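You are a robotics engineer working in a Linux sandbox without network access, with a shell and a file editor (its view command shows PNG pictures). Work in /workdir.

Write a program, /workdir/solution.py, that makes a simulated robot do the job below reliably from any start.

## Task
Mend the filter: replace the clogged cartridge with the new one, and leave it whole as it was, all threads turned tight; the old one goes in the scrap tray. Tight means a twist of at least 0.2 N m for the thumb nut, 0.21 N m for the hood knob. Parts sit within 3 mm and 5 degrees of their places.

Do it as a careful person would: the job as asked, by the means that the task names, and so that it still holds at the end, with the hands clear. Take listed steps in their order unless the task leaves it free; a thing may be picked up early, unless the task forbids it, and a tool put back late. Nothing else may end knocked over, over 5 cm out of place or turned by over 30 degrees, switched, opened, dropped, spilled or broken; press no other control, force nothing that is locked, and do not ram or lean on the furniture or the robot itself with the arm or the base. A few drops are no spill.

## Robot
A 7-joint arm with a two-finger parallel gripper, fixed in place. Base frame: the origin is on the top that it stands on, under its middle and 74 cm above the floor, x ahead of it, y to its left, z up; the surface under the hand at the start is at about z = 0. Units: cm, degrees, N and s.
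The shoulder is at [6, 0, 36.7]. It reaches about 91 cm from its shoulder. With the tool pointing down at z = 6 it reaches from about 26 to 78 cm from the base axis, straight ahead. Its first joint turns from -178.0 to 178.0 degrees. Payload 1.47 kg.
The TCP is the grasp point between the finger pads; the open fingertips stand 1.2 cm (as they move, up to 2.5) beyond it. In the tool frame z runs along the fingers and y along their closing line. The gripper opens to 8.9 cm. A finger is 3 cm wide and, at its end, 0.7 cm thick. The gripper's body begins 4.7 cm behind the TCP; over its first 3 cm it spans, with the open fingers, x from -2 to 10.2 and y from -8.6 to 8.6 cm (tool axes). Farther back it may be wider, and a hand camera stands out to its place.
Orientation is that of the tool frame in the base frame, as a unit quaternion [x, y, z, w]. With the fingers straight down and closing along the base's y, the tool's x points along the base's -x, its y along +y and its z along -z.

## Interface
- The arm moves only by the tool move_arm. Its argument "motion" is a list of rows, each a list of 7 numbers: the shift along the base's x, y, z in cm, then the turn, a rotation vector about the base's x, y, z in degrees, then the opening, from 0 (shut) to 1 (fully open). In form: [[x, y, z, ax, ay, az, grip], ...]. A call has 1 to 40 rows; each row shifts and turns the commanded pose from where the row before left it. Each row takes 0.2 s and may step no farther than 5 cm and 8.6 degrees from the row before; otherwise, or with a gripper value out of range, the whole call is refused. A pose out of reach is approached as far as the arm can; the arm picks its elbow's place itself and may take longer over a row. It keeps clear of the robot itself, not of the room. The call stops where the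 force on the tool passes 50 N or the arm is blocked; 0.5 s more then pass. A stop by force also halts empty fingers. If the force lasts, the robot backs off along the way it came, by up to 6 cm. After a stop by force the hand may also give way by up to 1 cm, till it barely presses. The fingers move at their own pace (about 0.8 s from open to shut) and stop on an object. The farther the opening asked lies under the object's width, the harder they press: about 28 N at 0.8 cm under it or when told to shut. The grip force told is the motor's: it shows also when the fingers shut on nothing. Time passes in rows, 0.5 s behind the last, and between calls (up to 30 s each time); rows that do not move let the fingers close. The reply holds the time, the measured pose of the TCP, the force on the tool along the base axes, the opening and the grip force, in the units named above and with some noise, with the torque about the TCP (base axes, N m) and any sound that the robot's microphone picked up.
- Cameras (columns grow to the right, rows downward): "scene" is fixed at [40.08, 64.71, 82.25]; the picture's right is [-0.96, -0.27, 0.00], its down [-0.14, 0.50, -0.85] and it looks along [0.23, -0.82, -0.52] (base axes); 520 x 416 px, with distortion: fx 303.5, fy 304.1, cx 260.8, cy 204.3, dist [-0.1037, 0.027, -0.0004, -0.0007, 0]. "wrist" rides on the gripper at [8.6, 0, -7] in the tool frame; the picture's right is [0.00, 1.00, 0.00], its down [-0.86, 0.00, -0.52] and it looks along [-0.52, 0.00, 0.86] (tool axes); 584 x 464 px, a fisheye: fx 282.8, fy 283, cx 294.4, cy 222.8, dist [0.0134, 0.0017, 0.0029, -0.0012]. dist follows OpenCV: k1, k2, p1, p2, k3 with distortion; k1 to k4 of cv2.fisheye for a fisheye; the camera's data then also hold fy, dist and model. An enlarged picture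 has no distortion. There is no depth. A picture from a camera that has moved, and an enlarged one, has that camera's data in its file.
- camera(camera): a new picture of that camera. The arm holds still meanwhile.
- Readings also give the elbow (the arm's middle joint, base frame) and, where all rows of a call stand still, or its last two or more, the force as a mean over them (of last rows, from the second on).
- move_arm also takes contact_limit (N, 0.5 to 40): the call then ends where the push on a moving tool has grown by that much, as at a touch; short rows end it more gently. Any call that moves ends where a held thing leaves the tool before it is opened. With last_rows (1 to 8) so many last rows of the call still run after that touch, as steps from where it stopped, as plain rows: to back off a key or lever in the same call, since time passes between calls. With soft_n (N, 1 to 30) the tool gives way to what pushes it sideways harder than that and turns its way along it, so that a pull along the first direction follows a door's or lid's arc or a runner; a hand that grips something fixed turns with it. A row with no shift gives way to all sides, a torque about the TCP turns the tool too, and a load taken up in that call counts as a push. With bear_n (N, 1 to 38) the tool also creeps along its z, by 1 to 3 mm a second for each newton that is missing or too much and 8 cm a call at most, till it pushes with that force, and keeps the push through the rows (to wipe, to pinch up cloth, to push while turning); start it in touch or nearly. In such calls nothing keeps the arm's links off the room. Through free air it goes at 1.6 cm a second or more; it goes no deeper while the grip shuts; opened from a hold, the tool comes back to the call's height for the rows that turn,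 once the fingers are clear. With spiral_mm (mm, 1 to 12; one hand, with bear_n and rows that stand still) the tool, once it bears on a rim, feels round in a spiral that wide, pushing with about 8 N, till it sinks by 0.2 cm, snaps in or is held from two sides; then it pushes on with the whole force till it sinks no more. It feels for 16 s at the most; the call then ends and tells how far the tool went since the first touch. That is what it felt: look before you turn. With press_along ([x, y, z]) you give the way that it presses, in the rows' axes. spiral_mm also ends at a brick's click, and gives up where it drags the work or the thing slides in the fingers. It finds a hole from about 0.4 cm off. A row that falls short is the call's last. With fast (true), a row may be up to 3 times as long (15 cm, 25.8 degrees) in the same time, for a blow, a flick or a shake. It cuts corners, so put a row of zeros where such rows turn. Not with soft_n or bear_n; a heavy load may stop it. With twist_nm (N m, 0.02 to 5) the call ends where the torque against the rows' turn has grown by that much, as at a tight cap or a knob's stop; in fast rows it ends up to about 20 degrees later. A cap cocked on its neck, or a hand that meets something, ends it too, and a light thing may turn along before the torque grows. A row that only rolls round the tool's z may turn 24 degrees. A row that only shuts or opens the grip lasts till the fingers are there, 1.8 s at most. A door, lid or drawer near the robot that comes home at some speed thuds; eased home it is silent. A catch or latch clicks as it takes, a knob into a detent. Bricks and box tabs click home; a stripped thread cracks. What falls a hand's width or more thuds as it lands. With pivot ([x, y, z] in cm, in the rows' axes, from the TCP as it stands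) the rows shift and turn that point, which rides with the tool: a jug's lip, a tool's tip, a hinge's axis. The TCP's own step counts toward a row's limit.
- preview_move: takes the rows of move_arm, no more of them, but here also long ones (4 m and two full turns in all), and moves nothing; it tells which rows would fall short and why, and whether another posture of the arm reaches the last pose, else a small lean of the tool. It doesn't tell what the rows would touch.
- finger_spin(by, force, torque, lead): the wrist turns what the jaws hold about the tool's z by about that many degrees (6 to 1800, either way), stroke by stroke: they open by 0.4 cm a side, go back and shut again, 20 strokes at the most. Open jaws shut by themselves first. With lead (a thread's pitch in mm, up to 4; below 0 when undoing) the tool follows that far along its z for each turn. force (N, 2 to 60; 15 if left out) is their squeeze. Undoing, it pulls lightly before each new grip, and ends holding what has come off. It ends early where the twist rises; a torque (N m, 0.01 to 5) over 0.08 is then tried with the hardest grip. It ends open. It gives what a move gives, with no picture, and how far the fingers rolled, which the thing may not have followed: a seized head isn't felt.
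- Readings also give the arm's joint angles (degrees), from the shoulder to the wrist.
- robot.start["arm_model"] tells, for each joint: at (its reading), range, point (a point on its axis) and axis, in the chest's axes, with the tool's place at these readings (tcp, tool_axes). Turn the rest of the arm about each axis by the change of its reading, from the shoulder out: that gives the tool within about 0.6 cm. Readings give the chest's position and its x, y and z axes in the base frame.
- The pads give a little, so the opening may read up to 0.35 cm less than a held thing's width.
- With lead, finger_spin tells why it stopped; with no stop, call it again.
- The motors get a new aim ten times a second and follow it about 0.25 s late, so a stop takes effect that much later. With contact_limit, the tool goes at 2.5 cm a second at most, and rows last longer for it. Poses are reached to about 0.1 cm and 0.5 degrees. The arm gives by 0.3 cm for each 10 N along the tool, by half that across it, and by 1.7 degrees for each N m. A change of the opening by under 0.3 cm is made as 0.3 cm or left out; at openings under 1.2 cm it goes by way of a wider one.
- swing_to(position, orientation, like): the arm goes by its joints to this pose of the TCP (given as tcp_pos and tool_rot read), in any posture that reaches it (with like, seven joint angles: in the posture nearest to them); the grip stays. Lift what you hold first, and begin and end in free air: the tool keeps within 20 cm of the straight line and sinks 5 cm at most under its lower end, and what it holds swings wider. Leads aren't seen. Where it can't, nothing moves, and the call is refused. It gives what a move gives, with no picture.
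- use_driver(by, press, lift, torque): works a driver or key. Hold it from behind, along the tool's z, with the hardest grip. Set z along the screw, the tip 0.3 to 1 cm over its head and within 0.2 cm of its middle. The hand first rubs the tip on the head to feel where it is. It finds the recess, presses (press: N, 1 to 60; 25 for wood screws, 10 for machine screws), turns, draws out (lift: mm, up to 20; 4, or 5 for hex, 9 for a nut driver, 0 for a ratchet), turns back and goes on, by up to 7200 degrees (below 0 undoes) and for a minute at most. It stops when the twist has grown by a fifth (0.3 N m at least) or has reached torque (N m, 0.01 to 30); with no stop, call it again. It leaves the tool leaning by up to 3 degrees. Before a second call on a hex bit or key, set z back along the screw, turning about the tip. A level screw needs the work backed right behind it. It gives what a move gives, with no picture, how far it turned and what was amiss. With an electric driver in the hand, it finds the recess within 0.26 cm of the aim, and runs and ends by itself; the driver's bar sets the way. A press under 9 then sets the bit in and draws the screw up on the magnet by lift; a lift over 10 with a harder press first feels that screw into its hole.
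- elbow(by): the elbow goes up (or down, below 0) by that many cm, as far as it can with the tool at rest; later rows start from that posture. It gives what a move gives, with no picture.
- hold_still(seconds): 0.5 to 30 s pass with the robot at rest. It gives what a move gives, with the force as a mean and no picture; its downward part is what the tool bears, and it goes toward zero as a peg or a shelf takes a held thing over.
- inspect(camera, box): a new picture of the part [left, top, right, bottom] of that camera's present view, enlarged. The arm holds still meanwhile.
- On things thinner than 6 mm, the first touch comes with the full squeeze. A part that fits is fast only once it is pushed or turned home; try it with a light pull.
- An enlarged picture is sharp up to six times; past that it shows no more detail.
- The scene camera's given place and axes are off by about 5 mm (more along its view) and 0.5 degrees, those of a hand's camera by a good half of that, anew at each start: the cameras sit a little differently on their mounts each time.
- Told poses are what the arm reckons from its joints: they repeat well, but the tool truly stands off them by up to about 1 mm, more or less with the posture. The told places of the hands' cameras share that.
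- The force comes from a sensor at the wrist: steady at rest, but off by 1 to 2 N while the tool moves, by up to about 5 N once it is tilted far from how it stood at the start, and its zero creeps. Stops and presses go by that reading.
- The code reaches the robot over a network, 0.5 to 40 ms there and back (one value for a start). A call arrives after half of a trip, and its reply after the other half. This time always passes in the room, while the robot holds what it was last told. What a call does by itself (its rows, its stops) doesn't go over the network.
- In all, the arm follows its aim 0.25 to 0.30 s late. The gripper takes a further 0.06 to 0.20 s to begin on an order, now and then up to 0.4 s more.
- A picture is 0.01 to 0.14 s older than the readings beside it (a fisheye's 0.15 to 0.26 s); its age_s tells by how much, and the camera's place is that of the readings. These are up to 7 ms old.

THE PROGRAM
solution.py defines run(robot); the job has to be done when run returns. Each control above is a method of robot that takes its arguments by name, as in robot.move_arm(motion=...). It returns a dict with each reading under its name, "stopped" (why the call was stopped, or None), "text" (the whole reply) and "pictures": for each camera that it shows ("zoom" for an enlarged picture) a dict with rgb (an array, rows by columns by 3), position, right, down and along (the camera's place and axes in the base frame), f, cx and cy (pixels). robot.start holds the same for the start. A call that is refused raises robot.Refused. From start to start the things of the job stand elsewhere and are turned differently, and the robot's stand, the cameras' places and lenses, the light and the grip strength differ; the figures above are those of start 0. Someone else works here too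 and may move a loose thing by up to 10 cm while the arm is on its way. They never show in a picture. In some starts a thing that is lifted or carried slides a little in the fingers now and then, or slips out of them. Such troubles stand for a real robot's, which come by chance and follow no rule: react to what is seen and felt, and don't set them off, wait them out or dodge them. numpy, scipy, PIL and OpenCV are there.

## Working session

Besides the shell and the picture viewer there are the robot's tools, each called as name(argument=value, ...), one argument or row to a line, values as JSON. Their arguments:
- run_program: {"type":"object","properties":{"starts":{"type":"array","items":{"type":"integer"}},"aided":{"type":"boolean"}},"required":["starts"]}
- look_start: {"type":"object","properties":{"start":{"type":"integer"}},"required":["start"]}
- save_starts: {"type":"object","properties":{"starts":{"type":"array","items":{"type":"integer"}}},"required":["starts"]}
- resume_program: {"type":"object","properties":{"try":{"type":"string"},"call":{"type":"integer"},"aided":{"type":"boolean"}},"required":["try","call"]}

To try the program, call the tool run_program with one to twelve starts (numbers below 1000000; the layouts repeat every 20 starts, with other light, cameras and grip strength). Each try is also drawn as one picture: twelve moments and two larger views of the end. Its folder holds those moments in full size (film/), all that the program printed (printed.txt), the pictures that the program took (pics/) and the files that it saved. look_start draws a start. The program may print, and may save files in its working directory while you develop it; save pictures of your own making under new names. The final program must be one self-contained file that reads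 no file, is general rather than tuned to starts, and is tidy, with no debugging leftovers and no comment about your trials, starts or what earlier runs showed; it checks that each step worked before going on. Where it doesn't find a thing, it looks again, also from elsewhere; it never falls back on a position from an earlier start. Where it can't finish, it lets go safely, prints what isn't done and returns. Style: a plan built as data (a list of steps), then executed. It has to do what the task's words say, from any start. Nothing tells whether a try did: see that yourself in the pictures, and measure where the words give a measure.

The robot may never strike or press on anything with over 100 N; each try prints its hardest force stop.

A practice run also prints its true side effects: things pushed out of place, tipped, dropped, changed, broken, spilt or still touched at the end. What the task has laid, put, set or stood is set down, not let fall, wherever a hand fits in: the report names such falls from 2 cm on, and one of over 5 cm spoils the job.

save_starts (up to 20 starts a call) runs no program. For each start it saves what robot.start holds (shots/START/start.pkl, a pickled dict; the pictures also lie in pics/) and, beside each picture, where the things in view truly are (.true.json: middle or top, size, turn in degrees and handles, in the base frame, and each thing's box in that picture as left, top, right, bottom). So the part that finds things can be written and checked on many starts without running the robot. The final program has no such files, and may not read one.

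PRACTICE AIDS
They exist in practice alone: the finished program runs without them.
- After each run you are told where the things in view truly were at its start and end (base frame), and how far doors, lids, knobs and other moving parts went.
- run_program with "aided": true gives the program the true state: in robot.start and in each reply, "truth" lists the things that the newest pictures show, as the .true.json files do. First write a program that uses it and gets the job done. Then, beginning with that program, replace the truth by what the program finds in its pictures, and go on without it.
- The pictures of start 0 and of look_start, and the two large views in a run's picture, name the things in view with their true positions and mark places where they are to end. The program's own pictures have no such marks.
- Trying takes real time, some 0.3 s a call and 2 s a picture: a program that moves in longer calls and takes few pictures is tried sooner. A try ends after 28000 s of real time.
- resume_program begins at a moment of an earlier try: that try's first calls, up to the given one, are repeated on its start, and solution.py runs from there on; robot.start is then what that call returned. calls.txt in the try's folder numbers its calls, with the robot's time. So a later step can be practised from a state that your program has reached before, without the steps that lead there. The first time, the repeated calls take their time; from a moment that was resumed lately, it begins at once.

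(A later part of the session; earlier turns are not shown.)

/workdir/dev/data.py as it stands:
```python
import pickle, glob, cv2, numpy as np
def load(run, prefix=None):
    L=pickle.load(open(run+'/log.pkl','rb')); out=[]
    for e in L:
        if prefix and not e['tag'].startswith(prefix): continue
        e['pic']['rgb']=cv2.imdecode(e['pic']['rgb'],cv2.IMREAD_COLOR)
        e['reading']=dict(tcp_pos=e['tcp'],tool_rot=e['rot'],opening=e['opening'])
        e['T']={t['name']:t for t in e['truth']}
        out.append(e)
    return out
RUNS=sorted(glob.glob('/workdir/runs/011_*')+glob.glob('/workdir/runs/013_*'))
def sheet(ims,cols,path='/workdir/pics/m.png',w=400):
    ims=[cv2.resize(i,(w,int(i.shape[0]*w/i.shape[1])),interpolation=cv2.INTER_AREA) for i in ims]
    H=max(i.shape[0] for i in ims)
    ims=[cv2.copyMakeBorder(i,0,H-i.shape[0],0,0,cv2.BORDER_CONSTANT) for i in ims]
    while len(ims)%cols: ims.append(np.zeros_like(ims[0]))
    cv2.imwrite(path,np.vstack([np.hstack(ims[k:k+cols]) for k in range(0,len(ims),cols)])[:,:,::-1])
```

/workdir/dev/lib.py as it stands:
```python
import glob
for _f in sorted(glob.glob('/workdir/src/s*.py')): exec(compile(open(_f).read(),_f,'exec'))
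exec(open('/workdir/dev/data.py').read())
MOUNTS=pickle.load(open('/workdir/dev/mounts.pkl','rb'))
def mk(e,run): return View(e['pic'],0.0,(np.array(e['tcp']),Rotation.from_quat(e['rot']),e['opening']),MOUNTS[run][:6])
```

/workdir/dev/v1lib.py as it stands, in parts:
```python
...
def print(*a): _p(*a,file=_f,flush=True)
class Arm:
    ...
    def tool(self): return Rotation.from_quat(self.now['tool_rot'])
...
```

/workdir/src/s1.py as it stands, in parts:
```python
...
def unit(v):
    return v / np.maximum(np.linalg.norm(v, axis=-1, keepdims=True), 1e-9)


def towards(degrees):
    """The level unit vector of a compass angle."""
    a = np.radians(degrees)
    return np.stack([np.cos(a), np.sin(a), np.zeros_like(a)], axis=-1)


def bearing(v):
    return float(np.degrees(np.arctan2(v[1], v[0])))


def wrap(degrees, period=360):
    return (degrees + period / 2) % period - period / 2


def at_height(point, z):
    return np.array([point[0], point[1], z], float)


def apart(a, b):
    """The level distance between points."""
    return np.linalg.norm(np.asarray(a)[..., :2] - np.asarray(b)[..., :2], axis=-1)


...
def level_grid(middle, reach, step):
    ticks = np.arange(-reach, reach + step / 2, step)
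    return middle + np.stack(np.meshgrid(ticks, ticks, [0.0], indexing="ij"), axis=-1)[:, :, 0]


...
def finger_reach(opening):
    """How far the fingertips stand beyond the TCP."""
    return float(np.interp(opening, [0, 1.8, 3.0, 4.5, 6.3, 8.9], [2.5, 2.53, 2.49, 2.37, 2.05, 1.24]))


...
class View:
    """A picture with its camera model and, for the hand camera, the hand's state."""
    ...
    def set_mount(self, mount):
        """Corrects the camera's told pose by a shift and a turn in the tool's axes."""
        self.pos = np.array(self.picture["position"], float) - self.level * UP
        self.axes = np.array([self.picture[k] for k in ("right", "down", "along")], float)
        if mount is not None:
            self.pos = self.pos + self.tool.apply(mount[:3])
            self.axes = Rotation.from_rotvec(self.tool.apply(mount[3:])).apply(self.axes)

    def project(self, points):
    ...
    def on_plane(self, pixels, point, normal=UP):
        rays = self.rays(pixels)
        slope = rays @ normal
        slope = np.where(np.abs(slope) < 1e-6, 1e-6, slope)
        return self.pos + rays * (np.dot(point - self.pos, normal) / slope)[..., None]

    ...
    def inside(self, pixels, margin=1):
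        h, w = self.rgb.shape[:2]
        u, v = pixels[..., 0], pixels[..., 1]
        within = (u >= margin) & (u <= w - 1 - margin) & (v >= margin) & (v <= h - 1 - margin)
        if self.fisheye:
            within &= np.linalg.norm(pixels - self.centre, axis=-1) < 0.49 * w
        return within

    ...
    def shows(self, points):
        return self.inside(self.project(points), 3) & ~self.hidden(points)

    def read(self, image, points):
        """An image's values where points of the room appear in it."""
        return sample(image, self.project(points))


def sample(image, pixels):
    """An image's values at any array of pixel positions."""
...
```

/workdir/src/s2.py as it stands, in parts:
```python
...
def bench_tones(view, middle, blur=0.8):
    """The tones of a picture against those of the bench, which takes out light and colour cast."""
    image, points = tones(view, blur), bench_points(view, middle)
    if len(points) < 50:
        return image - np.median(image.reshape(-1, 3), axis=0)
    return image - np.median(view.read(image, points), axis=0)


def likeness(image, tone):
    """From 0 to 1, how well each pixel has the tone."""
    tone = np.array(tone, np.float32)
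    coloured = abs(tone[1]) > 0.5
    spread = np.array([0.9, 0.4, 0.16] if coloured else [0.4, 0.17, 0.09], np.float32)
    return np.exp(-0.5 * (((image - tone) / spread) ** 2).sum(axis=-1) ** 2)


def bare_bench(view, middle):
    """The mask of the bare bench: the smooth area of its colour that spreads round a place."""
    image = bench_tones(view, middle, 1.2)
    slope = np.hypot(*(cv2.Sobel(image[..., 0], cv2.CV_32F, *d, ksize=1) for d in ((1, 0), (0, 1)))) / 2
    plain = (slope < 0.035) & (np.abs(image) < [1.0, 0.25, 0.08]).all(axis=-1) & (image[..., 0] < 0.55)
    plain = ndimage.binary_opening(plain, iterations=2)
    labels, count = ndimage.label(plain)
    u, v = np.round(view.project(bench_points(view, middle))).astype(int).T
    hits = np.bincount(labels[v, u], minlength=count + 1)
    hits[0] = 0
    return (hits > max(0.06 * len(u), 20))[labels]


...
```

View /workdir/pics/m.png

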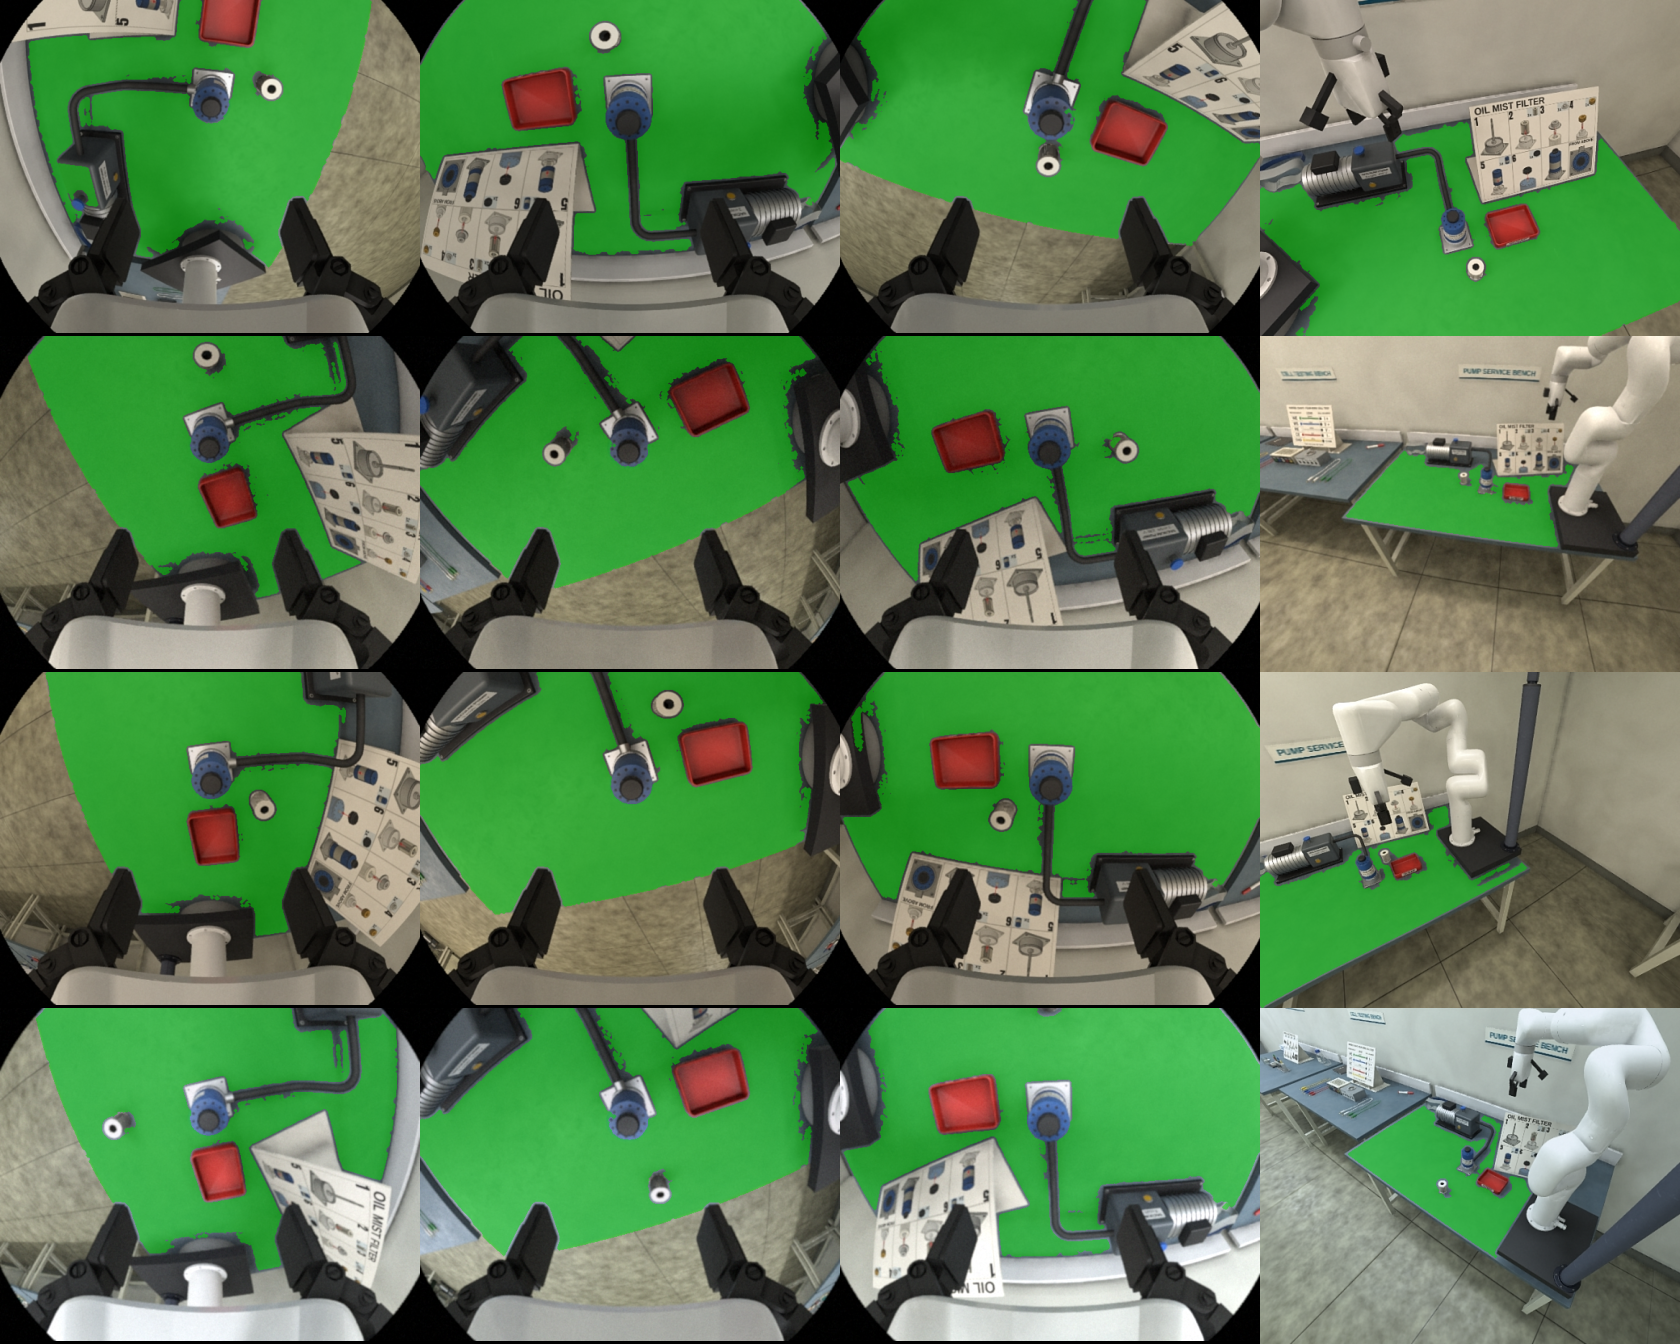

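```bash
cd /workdir; python3 - <<'E'
s=open('src/s2.py').read()
s=s.replace("plain = (slope < 0.035)","plain = (slope < 0.03)").replace("binary_opening(plain, iterations=2)","binary_opening(plain, iterations=3)")
s+='''def colour_spots(view, image, part, middle, reach=30.0):
    """Places near a point where a patch has the part's colour and size, as score and middle, the best first."""
    match = likeness(image, part.tone).astype(np.float32)
    z = max(middle[2], 0.7 * part.height)
    places = level_grid(at_height(middle, z), reach, 0.25)
    seen = view.shows(places).astype(np.float32)
    flat = view.read(match, places) * seen

    def within(values, radius):
        kernel = (apart(level_grid(np.zeros(3), np.ceil(radius), 0.25), np.zeros(3)) <= radius).astype(np.float32)
        return cv2.filter2D(values, -1, kernel / kernel.sum(), borderType=cv2.BORDER_CONSTANT)

    size = max(part.radius, part.height / 2)
    near, far = size + 1.0, size + 2.5
    around = (far ** 2 * within(flat, far) - near ** 2 * within(flat, near)) / (far ** 2 - near ** 2)
    score, spots = within(flat, part.radius) - 1.5 * around, []
    while score.max() > 0.15 and len(spots) < 8:
        best = np.unravel_index(score.argmax(), score.shape)
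        spots.append((float(score[best]), places[best]))
        score = score * (apart(places, places[best]) > near + 1)
    return spots


def tray_outline(views, middle):
    """The tray's middle, half sizes and compass angle, or None."""
    places = level_grid(at_height(middle, TRAY_RIM / 2), 40, 0.25)
    red, seen = 0, 0
    for view in views:
        shown = view.shows(places)
        red = red + shown * view.read(likeness(bench_tones(view, middle), TRAY_TONE), places)
        seen = seen + shown
    mask = ndimage.binary_fill_holes(ndimage.binary_closing(red > 0.35 * np.maximum(seen, 1), iterations=2))
    labels, count = ndimage.label(ndimage.binary_opening(mask, iterations=2))
    if count == 0:
        return None
    largest = labels == 1 + np.bincount(labels.ravel())[1:].argmax()
    (x, y), size, angle = cv2.minAreaRect(places[largest][:, :2].astype(np.float32))
    whole = (seen[ndimage.binary_dilation(largest, iterations=3)] > 0).mean() > 0.98
    if not whole or min(size) < 8 or max(size) > 17:
        return None
    return np.array([x, y, 0.0]), np.array(size) / 2, angle


'''
open('src/s2.py','w').write(s)
E
cat > src/s4.py <<'E'
# ---------------------------------------------------------------- free room

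def hand_points(opening):
    """Points on the outside of the fingers, the gripper, the camera and the wrist, in the tool's axes."""
    half, tip = opening / 2, finger_reach(opening)
    points = [[x, side * (half + out), z] for side in (-1, 1) for x in (-1.5, 0, 1.5)
              for out, z in ((0, tip), (0.8, tip), (1.3, tip - 1.5), (2.6, tip - 2.8), (4.2, tip - 5))]
    points += [[x, y, -4.7] for x in (-2, 0, 2.5) for y in np.linspace(-1, 1, 7) * (half + 4.2)]
    points += [[x, y, -4.7] for x in (5, 7.5, 10.2) for y in (-2.5, 0, 2.5)]
    for z, radius in ((-8, 4.5), (-14, 5), (-20, 5), (-27, 6)):
        points += list(radius * towards(np.arange(0, 360, 30.0)) + z * UP)
    return np.array(points, float)


class Room:
    """The space round the filter, carved free wherever a picture shows bare bench behind it."""
    REACH = 45

    def __init__(self, middle):
        self.middle = at_height(middle, 0)
        self.voxels = level_grid(self.middle, self.REACH, 1)[:, :, None] + np.arange(30)[:, None] * UP
        self.unseen = np.ones(self.voxels.shape[:3], bool)
        self.distance = None

    def carve(self, view):
        pixels = view.project(self.voxels)
        bench = sample(bare_bench(view, self.middle).astype(np.float32), pixels) > 0.5
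        red = sample(likeness(bench_tones(view, self.middle), TRAY_TONE), pixels) > 0.5
        self.unseen &= ~(view.inside(pixels) & (bench | red & (self.voxels[..., 2] > TRAY_RIM)))
        self.distance = None

    def gaps(self, points):
        """How far points are from whatever may stand there."""
        if self.distance is None:
            solid = ndimage.binary_opening(self.unseen, np.ones((2, 2, 1), bool))
            self.distance = ndimage.distance_transform_edt(~solid)
        index = np.moveaxis(points - self.voxels[0, 0, 0], -1, 0)
        return ndimage.map_coordinates(self.distance, index, order=1, mode="nearest")


E
cat > /tmp/a.py <<'E'
exec(open('dev/lib.py').read())
import time
ims=[]
for run in RUNS[:12]:
    E=load(run,'survey'); F=np.array(E[0]['T']['filter hood']['centre'])
    s=int(run.split('start')[1]); st=pickle.load(open(f'shots/{s}/start.pkl','rb'))
    R=Room(F); V=[mk(e,run) for e in E]
    t=time.time()
    for v in V+[View(st['pictures']['scene'])]: R.carve(v)
    u=ndimage.binary_opening(R.unseen,np.ones((2,2,1),bool))
    H=(u*np.arange(1,31)).max(axis=2); im=cv2.applyColorMap((H*8.4).astype(np.uint8),cv2.COLORMAP_TURBO)[:,:,::-1]
    ims.append(cv2.resize(np.ascontiguousarray(im),(364,364),interpolation=cv2.INTER_NEAREST))
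    t1=time.time()-t
    T={}
    for e in E: T.update(e['T'])
    tr=tray_outline(V,F); one=[tray_outline([v],F) for v in V]
    print(s,round(t1,1),np.round(tr[0]-T['scrap tray']['centre'],1)[:2],np.round(tr[1],1),round(tr[2]),[None if o is None else np.round(apart(o[0],T['scrap tray']['centre']),1) for o in one],
      [[(round(sc,2),round(float(apart(p,T['new cartridge']['centre'])),1)) for sc,p in colour_spots(v,bench_tones(v,F),NEW,at_height(F,0))[:3]] for v in V])
sheet(ims,4,w=364)
E
python3 /tmp/a.py
```

```text
1 0.2 [-0.5  0.1] [5.1 7. ] 90 [np.float64(0.6), np.float64(0.4), np.float64(0.6)] [[(0.78, 1.1), (0.61, 40.2), (0.49, 47.2)], [(0.74, 1.6), (0.53, 36.8), (0.39, 21.4)], [(0.61, 51.9), (0.49, 15.6), (0.48, 36.2)]]
2 0.3 [-0.3 -0.1] [7.  5.1] 0 [np.float64(0.3), np.float64(0.2), np.float64(0.5)] [[(0.83, 37.5), (0.8, 0.5), (0.75, 39.8)], [(0.78, 0.9), (0.39, 14.4), (0.35, 13.2)], [(0.83, 37.5), (0.75, 45.3), (0.74, 0.1)]]
4 0.2 [ 0.6 -0.3] [5.2 6.9] 45 [None, np.float64(0.8), np.float64(0.3)] [[(0.66, 23.7), (0.66, 39.1), (0.64, 0.4)], [(0.77, 34.3), (0.48, 8.1), (0.47, 0.2)], [(0.65, 0.7), (0.52, 34.4), (0.45, 33.1)]]
10 0.2 [-0.1 -0.1] [5.1 6.9] 90 [np.float64(0.3), np.float64(0.3), np.float64(0.5)] [[(0.79, 0.5), (0.48, 31.8), (0.46, 47.3)], [(0.76, 1.0), (0.3, 11.6), (0.29, 22.7)], [(0.78, 0.5), (0.64, 26.6), (0.54, 43.5)]]
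11 0.2 [-0.4 -0.1] [5.1 6.9] 90 [np.float64(0.3), np.float64(0.4), np.float64(0.6)] [[(0.62, 47.0), (0.45, 31.0), (0.42, 37.8)], [(0.78, 1.0), (0.27, 16.1), (0.2, 21.8)], [(0.85, 47.0), (0.77, 0.7), (0.52, 24.4)]]
12 0.2 [-0.1  0.2] [6.9 5. ] 0 [np.float64(0.2), np.float64(0.4), np.float64(0.2)] [[(0.66, 62.1), (0.66, 53.8), (0.62, 50.9)], [(0.81, 1.8), (0.33, 23.3), (0.31, 27.6)], [(0.72, 63.2), (0.69, 50.4), (0.66, 1.4)]]
13 0.2 [-0.4  0.2] [6.9 5. ] 0 [np.float64(0.7), np.float64(0.5), np.float64(0.5)] [[(0.68, 39.4), (0.48, 28.1), (0.46, 26.6)], [(0.4, 0.4)], [(0.49, 27.0), (0.47, 20.3), (0.46, 39.9)]]
15 0.2 [-0.4  0.6] [5.1 7.1] 88 [np.float64(0.8), np.float64(0.7), np.float64(0.5)] [[(0.77, 0.7), (0.7, 61.0), (0.53, 36.2)], [(0.88, 36.1), (0.78, 1.6), (0.77, 39.8)], [(0.74, 1.2), (0.55, 35.8), (0.45, 54.7)]]
17 0.2 [-0.4  0. ] [5.  6.9] 90 [np.float64(0.2), np.float64(0.3), np.float64(0.4)] [[(0.78, 18.1), (0.77, 0.4), (0.76, 21.8)], [(0.76, 0.2), (0.31, 13.4), (0.26, 34.1)], [(0.78, 0.6), (0.67, 16.5), (0.61, 21.6)]]
3 0.2 [-0.5  0. ] [7. 5.] 0 [np.float64(0.3), np.float64(0.4), np.float64(0.8)] [[(0.74, 0.6), (0.53, 22.0), (0.51, 27.2)], [(0.83, 23.9), (0.72, 0.6), (0.67, 26.8)], [(0.75, 0.2), (0.53, 21.5), (0.52, 40.4)]]
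5 0.2 [-0.2  0.4] [5.1 7. ] 90 [np.float64(0.6), np.float64(0.4), np.float64(0.4)] [[(0.79, 0.6), (0.7, 31.5), (0.63, 47.5)], [(0.78, 0.9), (0.38, 12.1), (0.23, 17.4)], [(0.8, 1.1), (0.7, 44.1), (0.64, 31.4)]]
6 0.2 [-0.4 -0.1] [6.9 5.1] 0 [np.float64(0.2), np.float64(0.3), np.float64(0.5)] [[(0.71, 52.8), (0.7, 30.8), (0.56, 48.0)], [(0.56, 1.1), (0.27, 16.8), (0.17, 21.5)], [(0.59, 0.8), (0.55, 47.8), (0.47, 40.6)]]
```

View /workdir/pics/m.png

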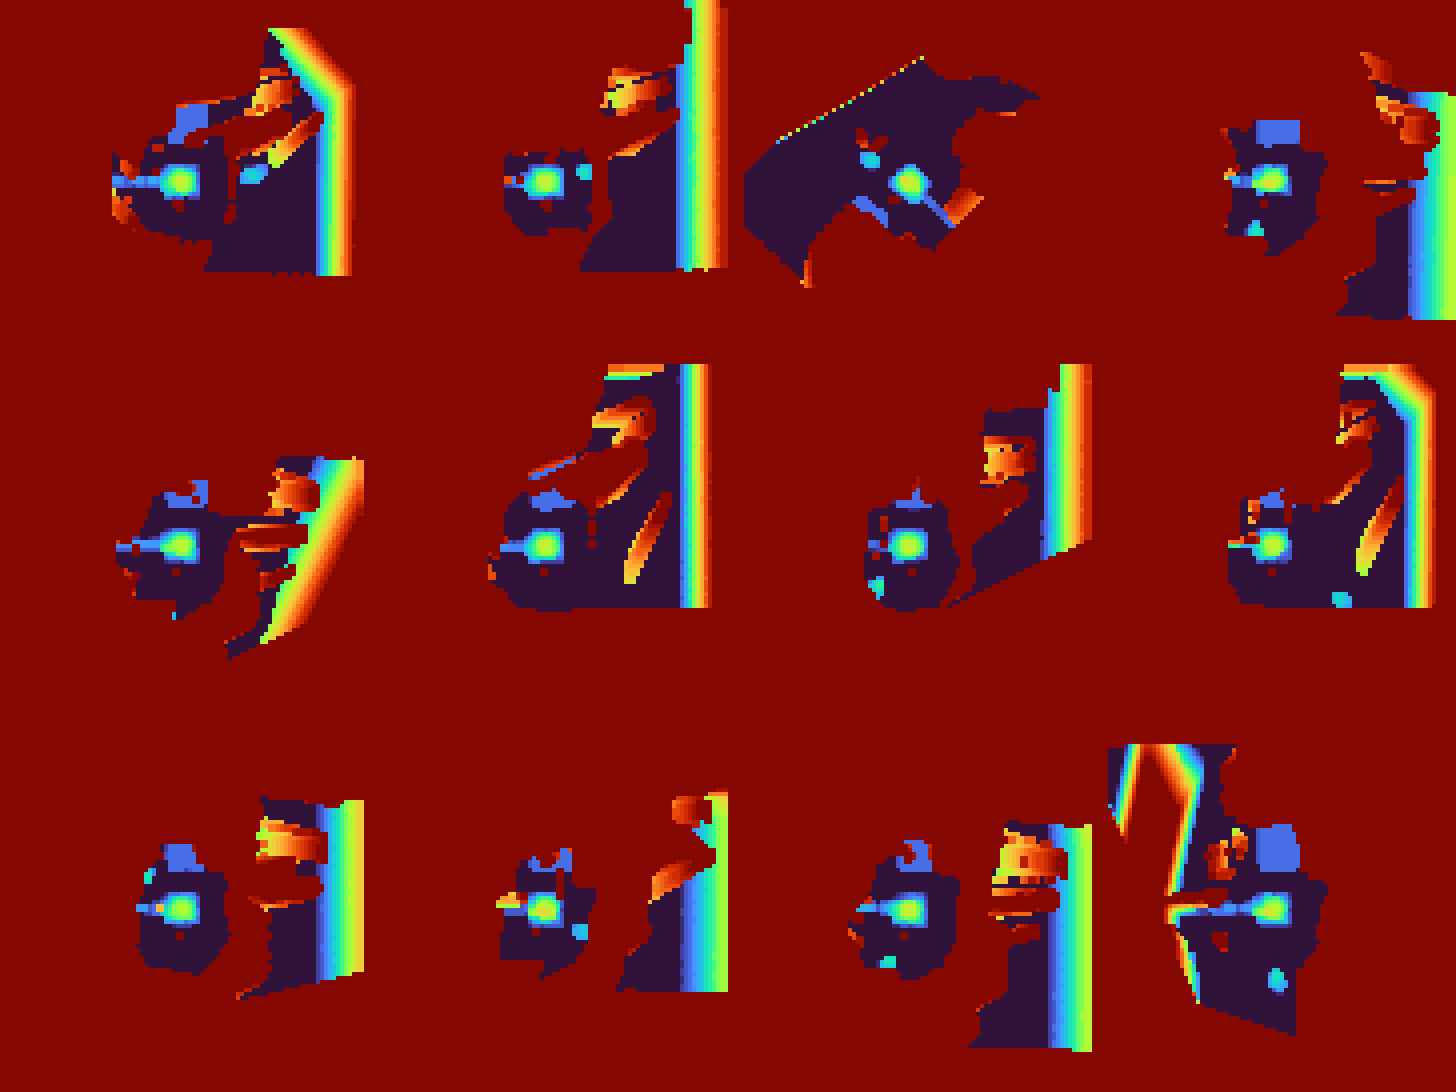

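```bash
cd /workdir; cat > /tmp/a.py <<'E'
exec(open('dev/lib.py').read())
for run in RUNS[:12]:
    E=load(run,'survey'); F=np.array(E[0]['T']['filter hood']['centre'])
    s=int(run.split('start')[1]); st=pickle.load(open(f'shots/{s}/start.pkl','rb'))
    T={}
    for e in E: T.update(e['T'])
    out=[]
    for v in [mk(e,run) for e in E]+[View(st['pictures']['scene'])]:
        R=Room(F); R.carve(v); c=R.voxels[:,:,0]; m=apart(c,T['scrap tray']['centre'])<4
        out.append(np.round(R.unseen[m][:,:5].mean(axis=0),1).tolist())
    print(s,out, np.round(st['pictures']['scene']['position']))
E
python3 /tmp/a.py
```

```text
1 [[1.0, 1.0, 1.0, 1.0, 0.1], [1.0, 1.0, 1.0, 1.0, 0.3], [1.0, 1.0, 1.0, 1.0, 0.0], [1.0, 1.0, 1.0, 1.0, 0.1]] [22. 50. 66.]
2 [[1.0, 1.0, 1.0, 1.0, 0.0], [1.0, 1.0, 1.0, 1.0, 0.3], [1.0, 1.0, 1.0, 1.0, 0.0], [1.0, 1.0, 1.0, 1.0, 0.0]] [ 5. 65. 66.]
4 [[1.0, 1.0, 1.0, 1.0, 0.8], [1.0, 1.0, 1.0, 1.0, 0.0], [1.0, 1.0, 1.0, 1.0, 0.5], [1.0, 1.0, 1.0, 1.0, 0.0]] [ 22. -50.  66.]
10 [[1.0, 1.0, 1.0, 1.0, 0.0], [1.0, 1.0, 1.0, 1.0, 0.1], [1.0, 1.0, 1.0, 1.0, 0.0], [1.0, 1.0, 1.0, 1.0, 0.1]] [40. 65. 66.]
11 [[1.0, 1.0, 1.0, 1.0, 0.0], [1.0, 1.0, 1.0, 1.0, 0.1], [1.0, 1.0, 1.0, 1.0, 0.0], [1.0, 1.0, 1.0, 1.0, 0.1]] [40. 50. 66.]
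12 [[1.0, 1.0, 1.0, 1.0, 0.0], [1.0, 1.0, 1.0, 1.0, 0.3], [1.0, 1.0, 1.0, 1.0, 0.1], [1.0, 1.0, 1.0, 1.0, 0.0]] [ 5. 50. 66.]
13 [[1.0, 1.0, 1.0, 1.0, 0.1], [1.0, 1.0, 1.0, 1.0, 0.7], [1.0, 1.0, 1.0, 1.0, 0.2], [1.0, 1.0, 1.0, 1.0, 0.0]] [22. 65. 66.]
15 [[1.0, 1.0, 1.0, 1.0, 0.0], [1.0, 1.0, 1.0, 1.0, 0.3], [1.0, 1.0, 1.0, 1.0, 0.1], [1.0, 1.0, 1.0, 1.0, 0.0]] [ 5. 50. 66.]
17 [[1.0, 1.0, 1.0, 1.0, 0.0], [1.0, 1.0, 1.0, 1.0, 0.2], [1.0, 1.0, 1.0, 1.0, 0.0], [1.0, 1.0, 1.0, 1.0, 0.1]] [40. 65. 66.]
3 [[1.0, 1.0, 1.0, 1.0, 0.0], [1.0, 1.0, 1.0, 1.0, 0.1], [1.0, 1.0, 1.0, 1.0, 0.0], [1.0, 1.0, 1.0, 1.0, 0.1]] [ 5. 65. 66.]
5 [[1.0, 1.0, 1.0, 1.0, 0.0], [1.0, 1.0, 1.0, 1.0, 0.1], [1.0, 1.0, 1.0, 1.0, 0.1], [1.0, 1.0, 1.0, 1.0, 0.2]] [40. 65. 66.]
6 [[1.0, 1.0, 1.0, 1.0, 0.0], [1.0, 1.0, 1.0, 1.0, 0.1], [1.0, 1.0, 1.0, 1.0, 0.0], [1.0, 1.0, 1.0, 1.0, 0.3]] [ 40. -50.  66.]
```

```bash
cd /workdir; python3 - <<'E'
s=open('src/s4.py').read()
s=s.replace('''            solid = ndimage.binary_opening(self.unseen, np.ones((2, 2, 1), bool))
''','''            solid = self.unseen.copy()
            solid[..., self.HANGING:] = np.logical_and.accumulate(solid[..., self.HANGING - 4:], axis=2)[..., 4:]
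''').replace("    REACH = 45\n","    REACH = 45\n    HANGING = 13  # above this height only what stands on something counts\n")
open('src/s4.py','w').write(s)
s=open('src/s2.py').read()
a=s.index('def colour_spots'); b=s.index('def tray_outline')
s=s[:a]+'''def colour_spots(view, part, middle, reach=34.0):
    """Places near a point where a patch has the part's colour and size, as score and middle, the best first."""
    image = bench_tones(view, middle)
    places = level_grid(at_height(middle, max(middle[2], 0.7 * part.height)), reach, 0.25)
    seen = view.shows(places).astype(np.float32)
    match = view.read(likeness(image, part.tone), places) * seen
    ground = view.read(np.maximum(bare_bench(view, middle), likeness(image, TRAY_TONE)), places) * seen

    def between(values, inner, outer):
        distance = apart(level_grid(np.zeros(3), np.ceil(outer), 0.25), np.zeros(3))
        kernel = ((distance >= inner) & (distance <= outer)).astype(np.float32)
        return cv2.filter2D(values, -1, kernel / kernel.sum(), borderType=cv2.BORDER_CONSTANT)

    size = max(part.radius, part.height / 2)
    score = between(match, 0, part.radius) - between(match, size + 1.0, size + 2.5)
    score *= 0.25 + 0.75 * (between(ground, size + 1, size + 4) / (between(seen, size + 1, size + 4) + 0.05)) ** 2
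    spots = []
    while score.max() > 0.06 and len(spots) < 8:
        best = np.unravel_index(score.argmax(), score.shape)
        spots.append((float(score[best]), places[best]))
        score = score * (apart(places, places[best]) > size + 2)
    return spots


'''+s[b:]
open('src/s2.py','w').write(s)
E
cat > /tmp/a.py <<'E'
exec(open('dev/lib.py').read())
ims=[]
for run in RUNS[:12]:
    E=load(run,'survey'); F=np.array(E[0]['T']['filter hood']['centre'])
    s=int(run.split('start')[1]); st=pickle.load(open(f'shots/{s}/start.pkl','rb'))
    R=Room(F); V=[mk(e,run) for e in E]
    for v in V+[View(st['pictures']['scene'])]: R.carve(v)
    u=R.gaps(R.voxels)<0.01
    H=(u*np.arange(1,31)).max(axis=2); im=cv2.applyColorMap((H*8.4).astype(np.uint8),cv2.COLORMAP_TURBO)[:,:,::-1]
    ims.append(cv2.resize(np.ascontiguousarray(im),(273,273),interpolation=cv2.INTER_NEAREST))
sheet(ims,4,w=273)
for P in (KNOB,NUT,DISC,NEW,OLD,HOOD):
    good=[];bad=[]
    for run in RUNS:
        for e in load(run,'find')+load(run,'tray')+load(run,'survey'):
            t=e['T'].get(P.name); v=mk(e,run)
            if t is None or t['foot_top_z'][0]>1 or not v.shows(t['centre']+P.radius*towards(np.arange(0,360,45.))+P.height/2*UP).all(): continue
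            sp=colour_spots(v,P,at_height(e['tcp'],0))
            good.append(max([s for s,p in sp if apart(p,t['centre'])<2.5]+[0])); bad.append(max([s for s,p in sp if apart(p,t['centre'])>=4.5]+[0]))
    good=np.array(good);bad=np.array(bad)
    print(P.name,len(good),np.round(np.percentile(good,[0,5,20,50]),2),np.round(np.percentile(bad,[50,90,100]),2),'wins',np.mean(good>bad).round(2))
E
python3 /tmp/a.py
```

```text
hood knob 64 [0.   0.15 0.52 0.65] [0.3  0.46 0.61] wins 0.86
thumb nut 49 [0.   0.   0.28 0.71] [0.   0.1  0.11] wins 0.84
clamp disc 33 [0.   0.2  0.45 0.67] [0.33 0.47 0.54] wins 0.82
new cartridge 63 [0.25 0.35 0.53 0.64] [0.29 0.49 0.67] wins 0.89
clogged cartridge 40 [0.   0.   0.24 0.44] [0.   0.08 0.1 ] wins 0.9
filter hood 32 [0.19 0.24 0.5  0.63] [0.03 0.15 0.3 ] wins 1.0
```

View /workdir/pics/m.png

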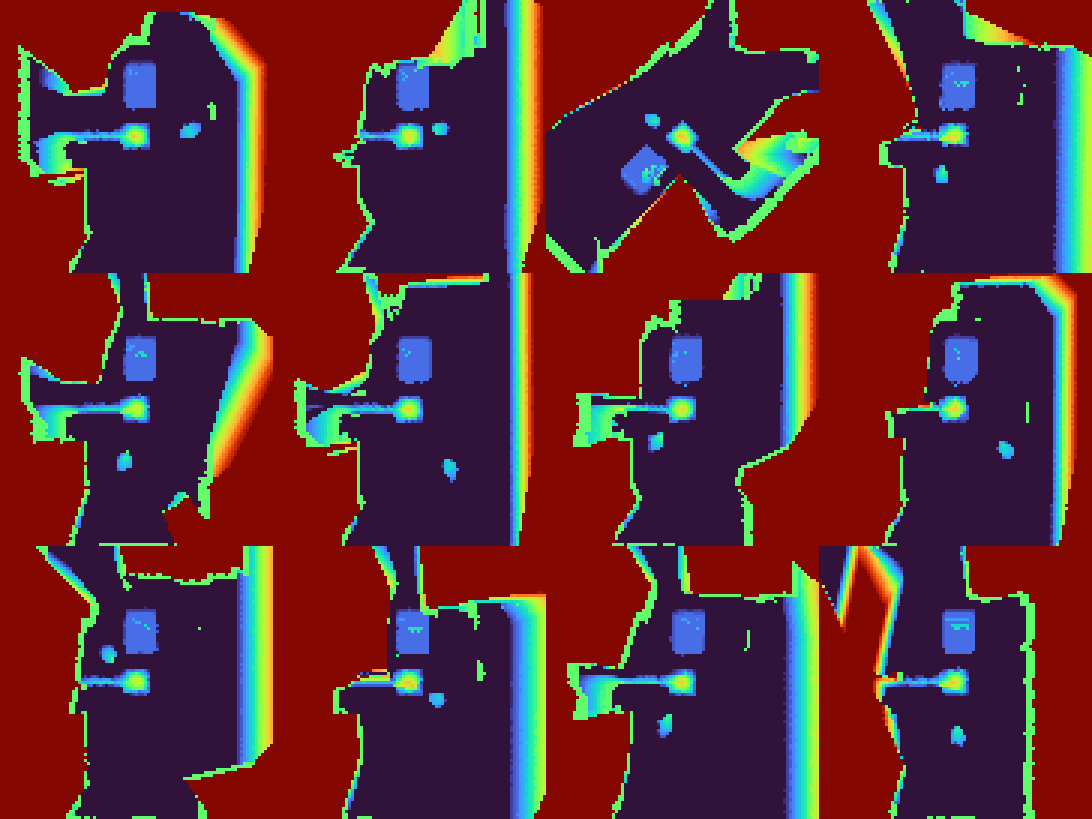

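```bash
cd /workdir; cat > src/s3.py <<'E'
# ---------------------------------------------------------------- shapes

@dataclass(frozen=True)
class Pose:
    """Where a part is: its middle, and its axis from foot to top."""
    part: Part
    middle: np.ndarray
    axis: np.ndarray

    @classmethod
    def standing(cls, part, foot):
        return cls(part, foot + UP * part.height / 2, UP)

    @property
    def foot(self):
        return self.middle - self.axis * self.part.height / 2

    @property
    def top(self):
        return self.middle + self.axis * self.part.height / 2

    @property
    def sag(self):
        """How far the lowest point lies under the middle."""
        rise, across = self.axis[2], np.hypot(*self.axis[:2])
        ends = [(radius, z) for radius, *both in self.part.drums for z in both] + list(self.part.rings)
        return max(radius * across - (z - self.part.height / 2) * rise for radius, z in ends)

    def moved(self, shift, turn=(0, 0, 0)):
        return Pose(self.part, self.middle + shift, Rotation.from_rotvec(turn).apply(self.axis))


def outline(pose, view, spacing=0.2):
    """Points of a part's visible edges, with the edges' normals in the picture."""
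    part, to_eye = pose.part, view.pos - pose.foot
    rise = to_eye @ pose.axis
    level = to_eye - rise * pose.axis
    away = max(np.linalg.norm(level), 1e-6)
    points, tangents = [], []

    def circle(radius, z, limit):
        angles = np.linspace(-limit, limit, int(2 * limit * radius / min(spacing, radius / 3.5)) + 1, endpoint=False)
        c, s = np.cos(angles), np.sin(angles)
        points.append(np.stack([radius * c, radius * s, z + 0 * c], axis=1))
        tangents.append(np.stack([-s, c, 0 * c], axis=1))

    for radius, low, high in part.drums:
        limit = np.arccos(min(1.0, radius / away))
        circle(radius, low, np.pi if rise < low else limit)
        circle(radius, high, np.pi if rise > high else limit)
        z = np.arange(low + spacing, high - spacing / 2, 1.5 * spacing)
        for angle in (-limit, limit) if limit > 0.3 else ():
            points.append(np.stack([radius * np.cos(angle) + 0 * z, radius * np.sin(angle) + 0 * z, z], axis=1))
            tangents.append(np.tile(UP, (len(z), 1)))
    for radius, z in part.rings:
        circle(radius, z, np.pi)
    points, tangents = np.concatenate(points), np.concatenate(tangents)
    sight = points[:, None] + unit([away, 0, rise] - points)[:, None] * np.arange(0.05, 4, 0.1)[:, None]
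    off, z = np.hypot(sight[..., 0], sight[..., 1]), sight[..., 2]
    covered = sum((off < radius - 0.03) & (z > low + 0.01) & (z < high - 0.01) for radius, low, high in part.drums)
    frame = np.array([level / away, np.cross(pose.axis, level / away), pose.axis])
    points, tangents = pose.foot + points @ frame, tangents @ frame
    seen = ~covered.any(axis=1) & view.shows(points)
    along = unit(view.project(points + 0.02 * tangents) - view.project(points))
    return points[seen], along[seen, ::-1] * [1, -1]


class Edges:
    """The colour gradients of a picture, at a blur given in pixels."""

    def __init__(self, view, blur=1.5):
        self.view = view
        tone = cv2.GaussianBlur(np.log(view.rgb.astype(np.float32) + 20), (0, 0), blur)
        gx, gy = (cv2.Sobel(tone, cv2.CV_32F, *d, ksize=1) * blur / 2 for d in ((1, 0), (0, 1)))
        self.tensor = np.dstack([(gx * gx).mean(axis=2), (gx * gy).mean(axis=2), (gy * gy).mean(axis=2)])

    def across(self, pixels, normal):
        """How much stronger the gradient is along a normal than at right angles to it."""
        xx, xy, yy = np.moveaxis(sample(self.tensor, pixels), -1, 0)
        nx, ny = normal[..., 0], normal[..., 1]
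        along = np.maximum(xx * nx * nx + 2 * xy * nx * ny + yy * ny * ny, 0)
        return np.sqrt(along) - 1.5 * np.sqrt(np.maximum(xx + yy - along, 0))

    def slide(self, pose, shifts):
        """How well the outline matches at the best of the given shifts of a pose, and the pose there."""
        points, normals = outline(pose, self.view, 0.3)
        if len(points) < 15:
            return -1.0, pose
        pixels = self.view.project(shifts[:, None] + points)
        score = (np.tanh(self.across(pixels, normals) / 0.03) * self.view.inside(pixels)).mean(axis=1)
        return float(score.max()), pose.moved(shifts[score.argmax()])

    def nearest(self, pose, width):
        """The outline's points and normals, the edge pixel found near each, and how sure that is."""
        points, normals = outline(pose, self.view)
        if len(points) < 15:
            return np.zeros((0, 3)), np.zeros((0, 2)), np.zeros((0, 2)), np.zeros(0)
        pixels = self.view.project(points)
        steps = np.linspace(-1, 1, 31) * max(width * self.view.scale(pose.middle), 3.0)
        strength = self.across(pixels[:, None] + steps[:, None] * normals[:, None], normals[:, None])
        peak = np.zeros(strength.shape, bool)
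        peak[:, 1:-1] = (strength[:, 1:-1] >= strength[:, :-2]) & (strength[:, 1:-1] >= strength[:, 2:])
        rated = np.sqrt(np.maximum(strength, 0)) * peak * np.exp(-(steps / steps[-1]) ** 2)
        pick = rated.argmax(axis=1)
        sure = np.clip(strength[np.arange(len(pick)), pick] / 0.02, 0, 1) * (rated.max(axis=1) > 0)
        return points, normals, pixels + steps[pick, None] * normals, sure


def snap(pose, edges, shifts, turns=()):
    """Moves a pose along and about the given directions till its outline lies on the pictures' edges.

    Returns the pose, the share of the outline that found an edge, and the number of its points."""
    freedom = np.array([[*d, 0, 0, 0] for d in shifts] + [[0, 0, 0, *d] for d in turns], float)
    for width in (0.22, 0.14, 0.08, 0.05):
        found = [(each.view, *each.nearest(pose, width)) for each in edges]
        sure = np.concatenate([match[-1] for match in found])
        if len(sure) < 20:
            return pose, 0.0, 0

        def misses(amounts):
            shift, turn = np.split(amounts @ freedom, 2)
            turn = Rotation.from_rotvec(turn).as_matrix().T
            return np.concatenate([
                ((view.project(pose.middle + shift + (points - pose.middle) @ turn) - goal) * normals).sum(axis=1)
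                / view.scale(pose.middle) for view, points, normals, goal, _ in found])

        best = least_squares(lambda amounts: np.r_[misses(amounts) * sure, 0.03 * amounts], np.zeros(len(freedom)),
                             loss="cauchy", f_scale=width / 3, max_nfev=12).x
        share = float(np.mean((np.abs(misses(best)) < 0.045) * np.minimum(2 * sure, 1)))
        pose = pose.moved(*np.split(best @ freedom, 2))
    return pose, share, len(sure)


def fit_shifted(pose, view, directions, reach, turns=()):
    """Finds a part that may be shifted in one or two directions from a pose. Returns as snap does."""
    ticks = np.arange(-reach, reach + 0.01, 0.1)
    shifts = np.stack(np.meshgrid(*[ticks] * len(directions)), axis=-1).reshape(-1, len(directions)) @ directions
    pose = Edges(view, max(1.5, 0.06 * view.scale(pose.middle))).slide(pose, shifts)[1]
    return snap(pose, [Edges(view)], directions, turns)


def vents(view, top, normal=UP, reach=2.0):
    """The ring of twelve vents on the hood's top, near a guessed middle.

    Returns the ring's middle in that plane, the vents' pixels and angles, and the ring's turn; or None."""
    scale = view.scale(top)
    blue = cv2.GaussianBlur(view.rgb[..., 2].astype(np.float32), (0, 0), max(1.0, 0.03 * scale))
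    size = 2 * int(0.33 * scale) + 1
    ground = cv2.morphologyEx(blue, cv2.MORPH_CLOSE, np.ones((size, size), np.uint8))
    dark = 1 - blue / np.maximum(ground, 1)
    labels, _ = ndimage.label(dark > 0.22)
    facing = abs(np.dot(unit(top - view.pos), normal))
    pixels = []
    for i, box in enumerate(ndimage.find_objects(labels), 1):
        blob = labels[box] == i
        area = blob.sum() / scale ** 2 / facing
        if 0.04 < area < 0.25 and max(blob.shape) < 0.62 * scale and blob.mean() > 0.55:
            row, col = ndimage.center_of_mass((np.minimum(dark[box], 0.4) - 0.2) * blob)
            pixels.append([box[1].start + col, box[0].start + row])
    if len(pixels) < 5:
        return None
    pixels = np.array(pixels)
    east = unit(np.array([1.0, 0, 0]) - normal[0] * normal)
    plane = np.array([east, np.cross(normal, east)])
    middles = level_grid(np.zeros(3), reach, 0.07).reshape(-1, 3)[:, :2]
    offsets = (view.on_plane(pixels, top, normal) - top) @ plane.T - middles[:, None]
    angles = np.arctan2(offsets[..., 1], offsets[..., 0])
    votes = np.exp(-((np.linalg.norm(offsets, axis=-1) - VENT_RING) / 0.2) ** 2)
    pattern = (votes * np.exp(12j * angles)).sum(axis=1)
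    best = np.argmax(np.abs(pattern))
    turn, angles = np.degrees(np.angle(pattern[best])) / 12, np.degrees(angles[best])
    misfit = wrap(angles - turn, 30)
    keep = (votes[best] > 0.2) & (np.abs(misfit) < 7)
    if keep.sum() < 5:
        return None
    return top + middles[best] @ plane, pixels[keep], (angles - misfit)[keep], turn


def fit_vents(pose, view, shifts, turns=(), reach=1.0):
    """Moves a pose of the hood along and about the given directions till its vents match; or None.

    Returns the pose and the turn of the vents' ring."""
    ring = vents(view, pose.top, pose.axis, reach)
    if ring is None or len(ring[1]) < 6:
        return None
    _, pixels, angles, turn = ring
    freedom = np.array([[*d, 0, 0, 0] for d in shifts] + [[0, 0, 0, *d] for d in turns], float)

    def misses(amounts):
        new = pose.moved(*np.split(amounts[1:] @ freedom, 2))
        dots = Rotation.from_rotvec(np.cross(UP, new.axis)).apply(VENT_RING * towards(angles + amounts[0]))
        return (view.project(new.top + dots) - pixels).ravel() / view.scale(pose.top)

    best = least_squares(misses, np.zeros(1 + len(freedom)), loss="soft_l1", f_scale=0.02)
    if np.median(np.abs(best.fun)) > 0.04:
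        return None
    return pose.moved(*np.split(best.x[1:] @ freedom, 2)), turn + best.x[0]


def calibrate(sightings, guess):
    """The hand camera's mount, the filter's axis and the vents' turn, from views of the vents; or None."""
    first = sightings[0][1][3]

    def misses(x):
        out = []
        for view, (_, pixels, angles, _) in sightings:
            view.set_mount(x[:6])
            dots = at_height(x[6:8], HOOD_TOP) + VENT_RING * towards(first + x[8] + np.round((angles - first) / 30) * 30)
            out.append((view.project(dots) - pixels).ravel() / view.scale(guess))
        return np.concatenate(out + [x[:3] * 0.02, x[3:6]])

    best = least_squares(misses, np.r_[np.zeros(6), guess[:2], 0], x_scale=[0.1] * 3 + [0.005] * 3 + [0.1, 0.1, 1],
                         loss="soft_l1", f_scale=0.01)
    if np.median(np.abs(best.fun)) > 0.03 or np.linalg.norm(best.x[:3]) > 1.5:
        return None
    return best.x[:6], at_height(best.x[6:8], 0), first + best.x[8]


def label_bearing(views, foot):
    """Which way the white label on the standing hood faces, or None."""
    around = towards(np.arange(0, 360, 5.0))
    band = foot + HOOD.radius * around[:, None] + np.linspace(2.6, 4.6, 5)[:, None] * UP
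    white, weight = 0, 0
    for view in views:
        facing = (unit((view.pos - foot) * [1, 1, 0]) * around).sum(axis=1)
        seen = np.clip(facing - 0.4, 0, 1) * view.shows(band).all(axis=1)
        white = white + seen * (view.read(bench_tones(view, foot), band)[..., 1] > -0.25).mean(axis=1)
        weight = weight + seen
    if (weight > 0).mean() < 0.85:
        return None
    share = white / np.maximum(weight, 1e-6)
    pull = (share > 0.5) @ around
    return bearing(pull) if np.linalg.norm(pull) > 8 else None


E
cat > /tmp/a.py <<'E'
exec(open('dev/lib.py').read())
X,Y=np.eye(3)[:2]
for run in RUNS:
    E=load(run,'calib'); F=at_height(E[0]['T']['filter hood']['centre'],12.1)
    V=[mk(e,run) for e in E]
    for v in V: v.set_mount(None)
    m,ax,turn=calibrate([(v,vents(v,F+[0.4,0.3,0])) for v in V],F+[.4,.3,0]); MOUNTS[run]=m
    S=[mk(e,run) for e in load(run,'survey')]
    print(run[-7:],np.round(m[:3],2),np.round(ax-F,2)[:2],round(turn,1),'label',label_bearing(S,at_height(ax,3)))
for P in (KNOB,NUT,DISC,NEW,HOOD):
    out=[]
    for run in RUNS:
        B=load(run,'bench '+P.name); H=load(run,'hand '+P.name)
        if not H: continue
        e=B[-1]; v=mk(e,run); t=at_height(e['T'][P.name]['centre'],0)
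        p,s,n=fit_shifted(Pose.standing(P,t+[.5,-.4,0]),v,np.array([X,Y]),1.5)
        q,s2,n2=fit_shifted(Pose(P,p.middle,-UP),v,np.array([X,Y]),1.0)
        if P is HOOD: p=fit_vents(p,v,[X,Y])[0]
        exp=v.tool.inv().apply(p.foot-v.tcp)[0]
        e=H[-1]; w=mk(e,run); ex,ey,ez=w.tool.as_matrix().T
        g=Pose(P,w.tcp+ez*(P.hold-P.height/2),-ez)
        h,s3,_=fit_shifted(g,w,np.array([ex,ez]),0.8)
        h2,s4,_=snap(h,[Edges(w)],[ex,ey,ez],[ey])
        if P is HOOD: h=fit_vents(h,w,[ex,ez])[0]; h2=fit_vents(h,w,[ex,ey,ez],[ey])[0]
        r=w.tool.inv().apply(h.middle-g.middle); r2=w.tool.inv().apply(h2.middle-g.middle)
        out.append([*(p.foot-t)[:2],s,s2,exp,r[0],r[0]-exp,r[2],s3,*r2,np.degrees(w.tool.inv().apply(h2.axis)[0])])
    out=np.array(out); print(P.name,'  dx dy share flipped | exp x, x, diff, z, share | x y z pitch'); print(np.round(out.mean(0),2)); print(np.round(out.std(0),2)); print(np.round(out.min(0),2))
E
python3 /tmp/a.py
```

```text
_start1 [0.11 0.34 0.05] [ 0.05 -0.09] -0.3 label 99.27850556201085
_start2 [-0.03 -0.06  0.51] [ 0.02 -0.07] -0.1 label 102.66512643890411
_start4 [0.1  0.08 0.33] [ 0.08 -0.14] 15.5 label -90.0
start10 [ 0.3   0.36 -0.28] [-0.01 -0.11] -0.0 label 86.73906841889803
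start11 [ 0.04  0.07 -0.13] [-0.01 -0.02] 0.3 label 91.1963448038759
start12 [-0.13  0.22  0.17] [0.07 0.  ] -0.2 label 90.121637890094
start13 [-0.33 -0.11  0.48] [ 0.01 -0.1 ] 0.1 label None
start15 [-0.05  0.27  0.71] [-0.02 -0.07] -0.8 label 97.10264048895621
start17 [-0.04 -0.05  0.33] [-0.05  0.04] 0.1 label None
_start3 [0.05 0.15 0.57] [-0.07 -0.08] 0.2 label 99.98625010508916
_start5 [ 0.09 -0.18 -0.19] [ 0.08 -0.03] -1.3 label 78.59921322395422
_start6 [ 0.38  0.02 -0.26] [-0.01 -0.04] 0.0 label 95.1559655595013
_start7 [ 0.03  0.31 -0.01] [0.03 0.03] 0.2 label 98.09262670918585
_start8 [-0.14  0.31  0.  ] [-0.06  0.09] 0.2 label 104.01746477438861
_start9 [ 0.58 -0.35 -0.21] [0.07 0.03] 0.9 label 94.00484243703059
hood knob   dx dy share flipped | exp x, x, diff, z, share | x y z pitch
[-0.01 -0.05  0.9   0.61 -0.05 -0.08 -0.03 -0.02  0.65 -0.13  0.02  0.06
 -0.42]
[0.05 0.08 0.06 0.04 0.09 0.13 0.12 0.09 0.23 0.08 0.05 0.08 0.25]
[-0.11 -0.16  0.79  0.56 -0.18 -0.33 -0.28 -0.19  0.   -0.24 -0.05 -0.16
 -1.06]Traceback (most recent call last):
  File "/tmp/a.py", line 15, in <module>
    e=B[-1]; v=mk(e,run); t=at_height(e['T'][P.name]['centre'],0)
      ~^^^^
IndexError: list index out of range
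```

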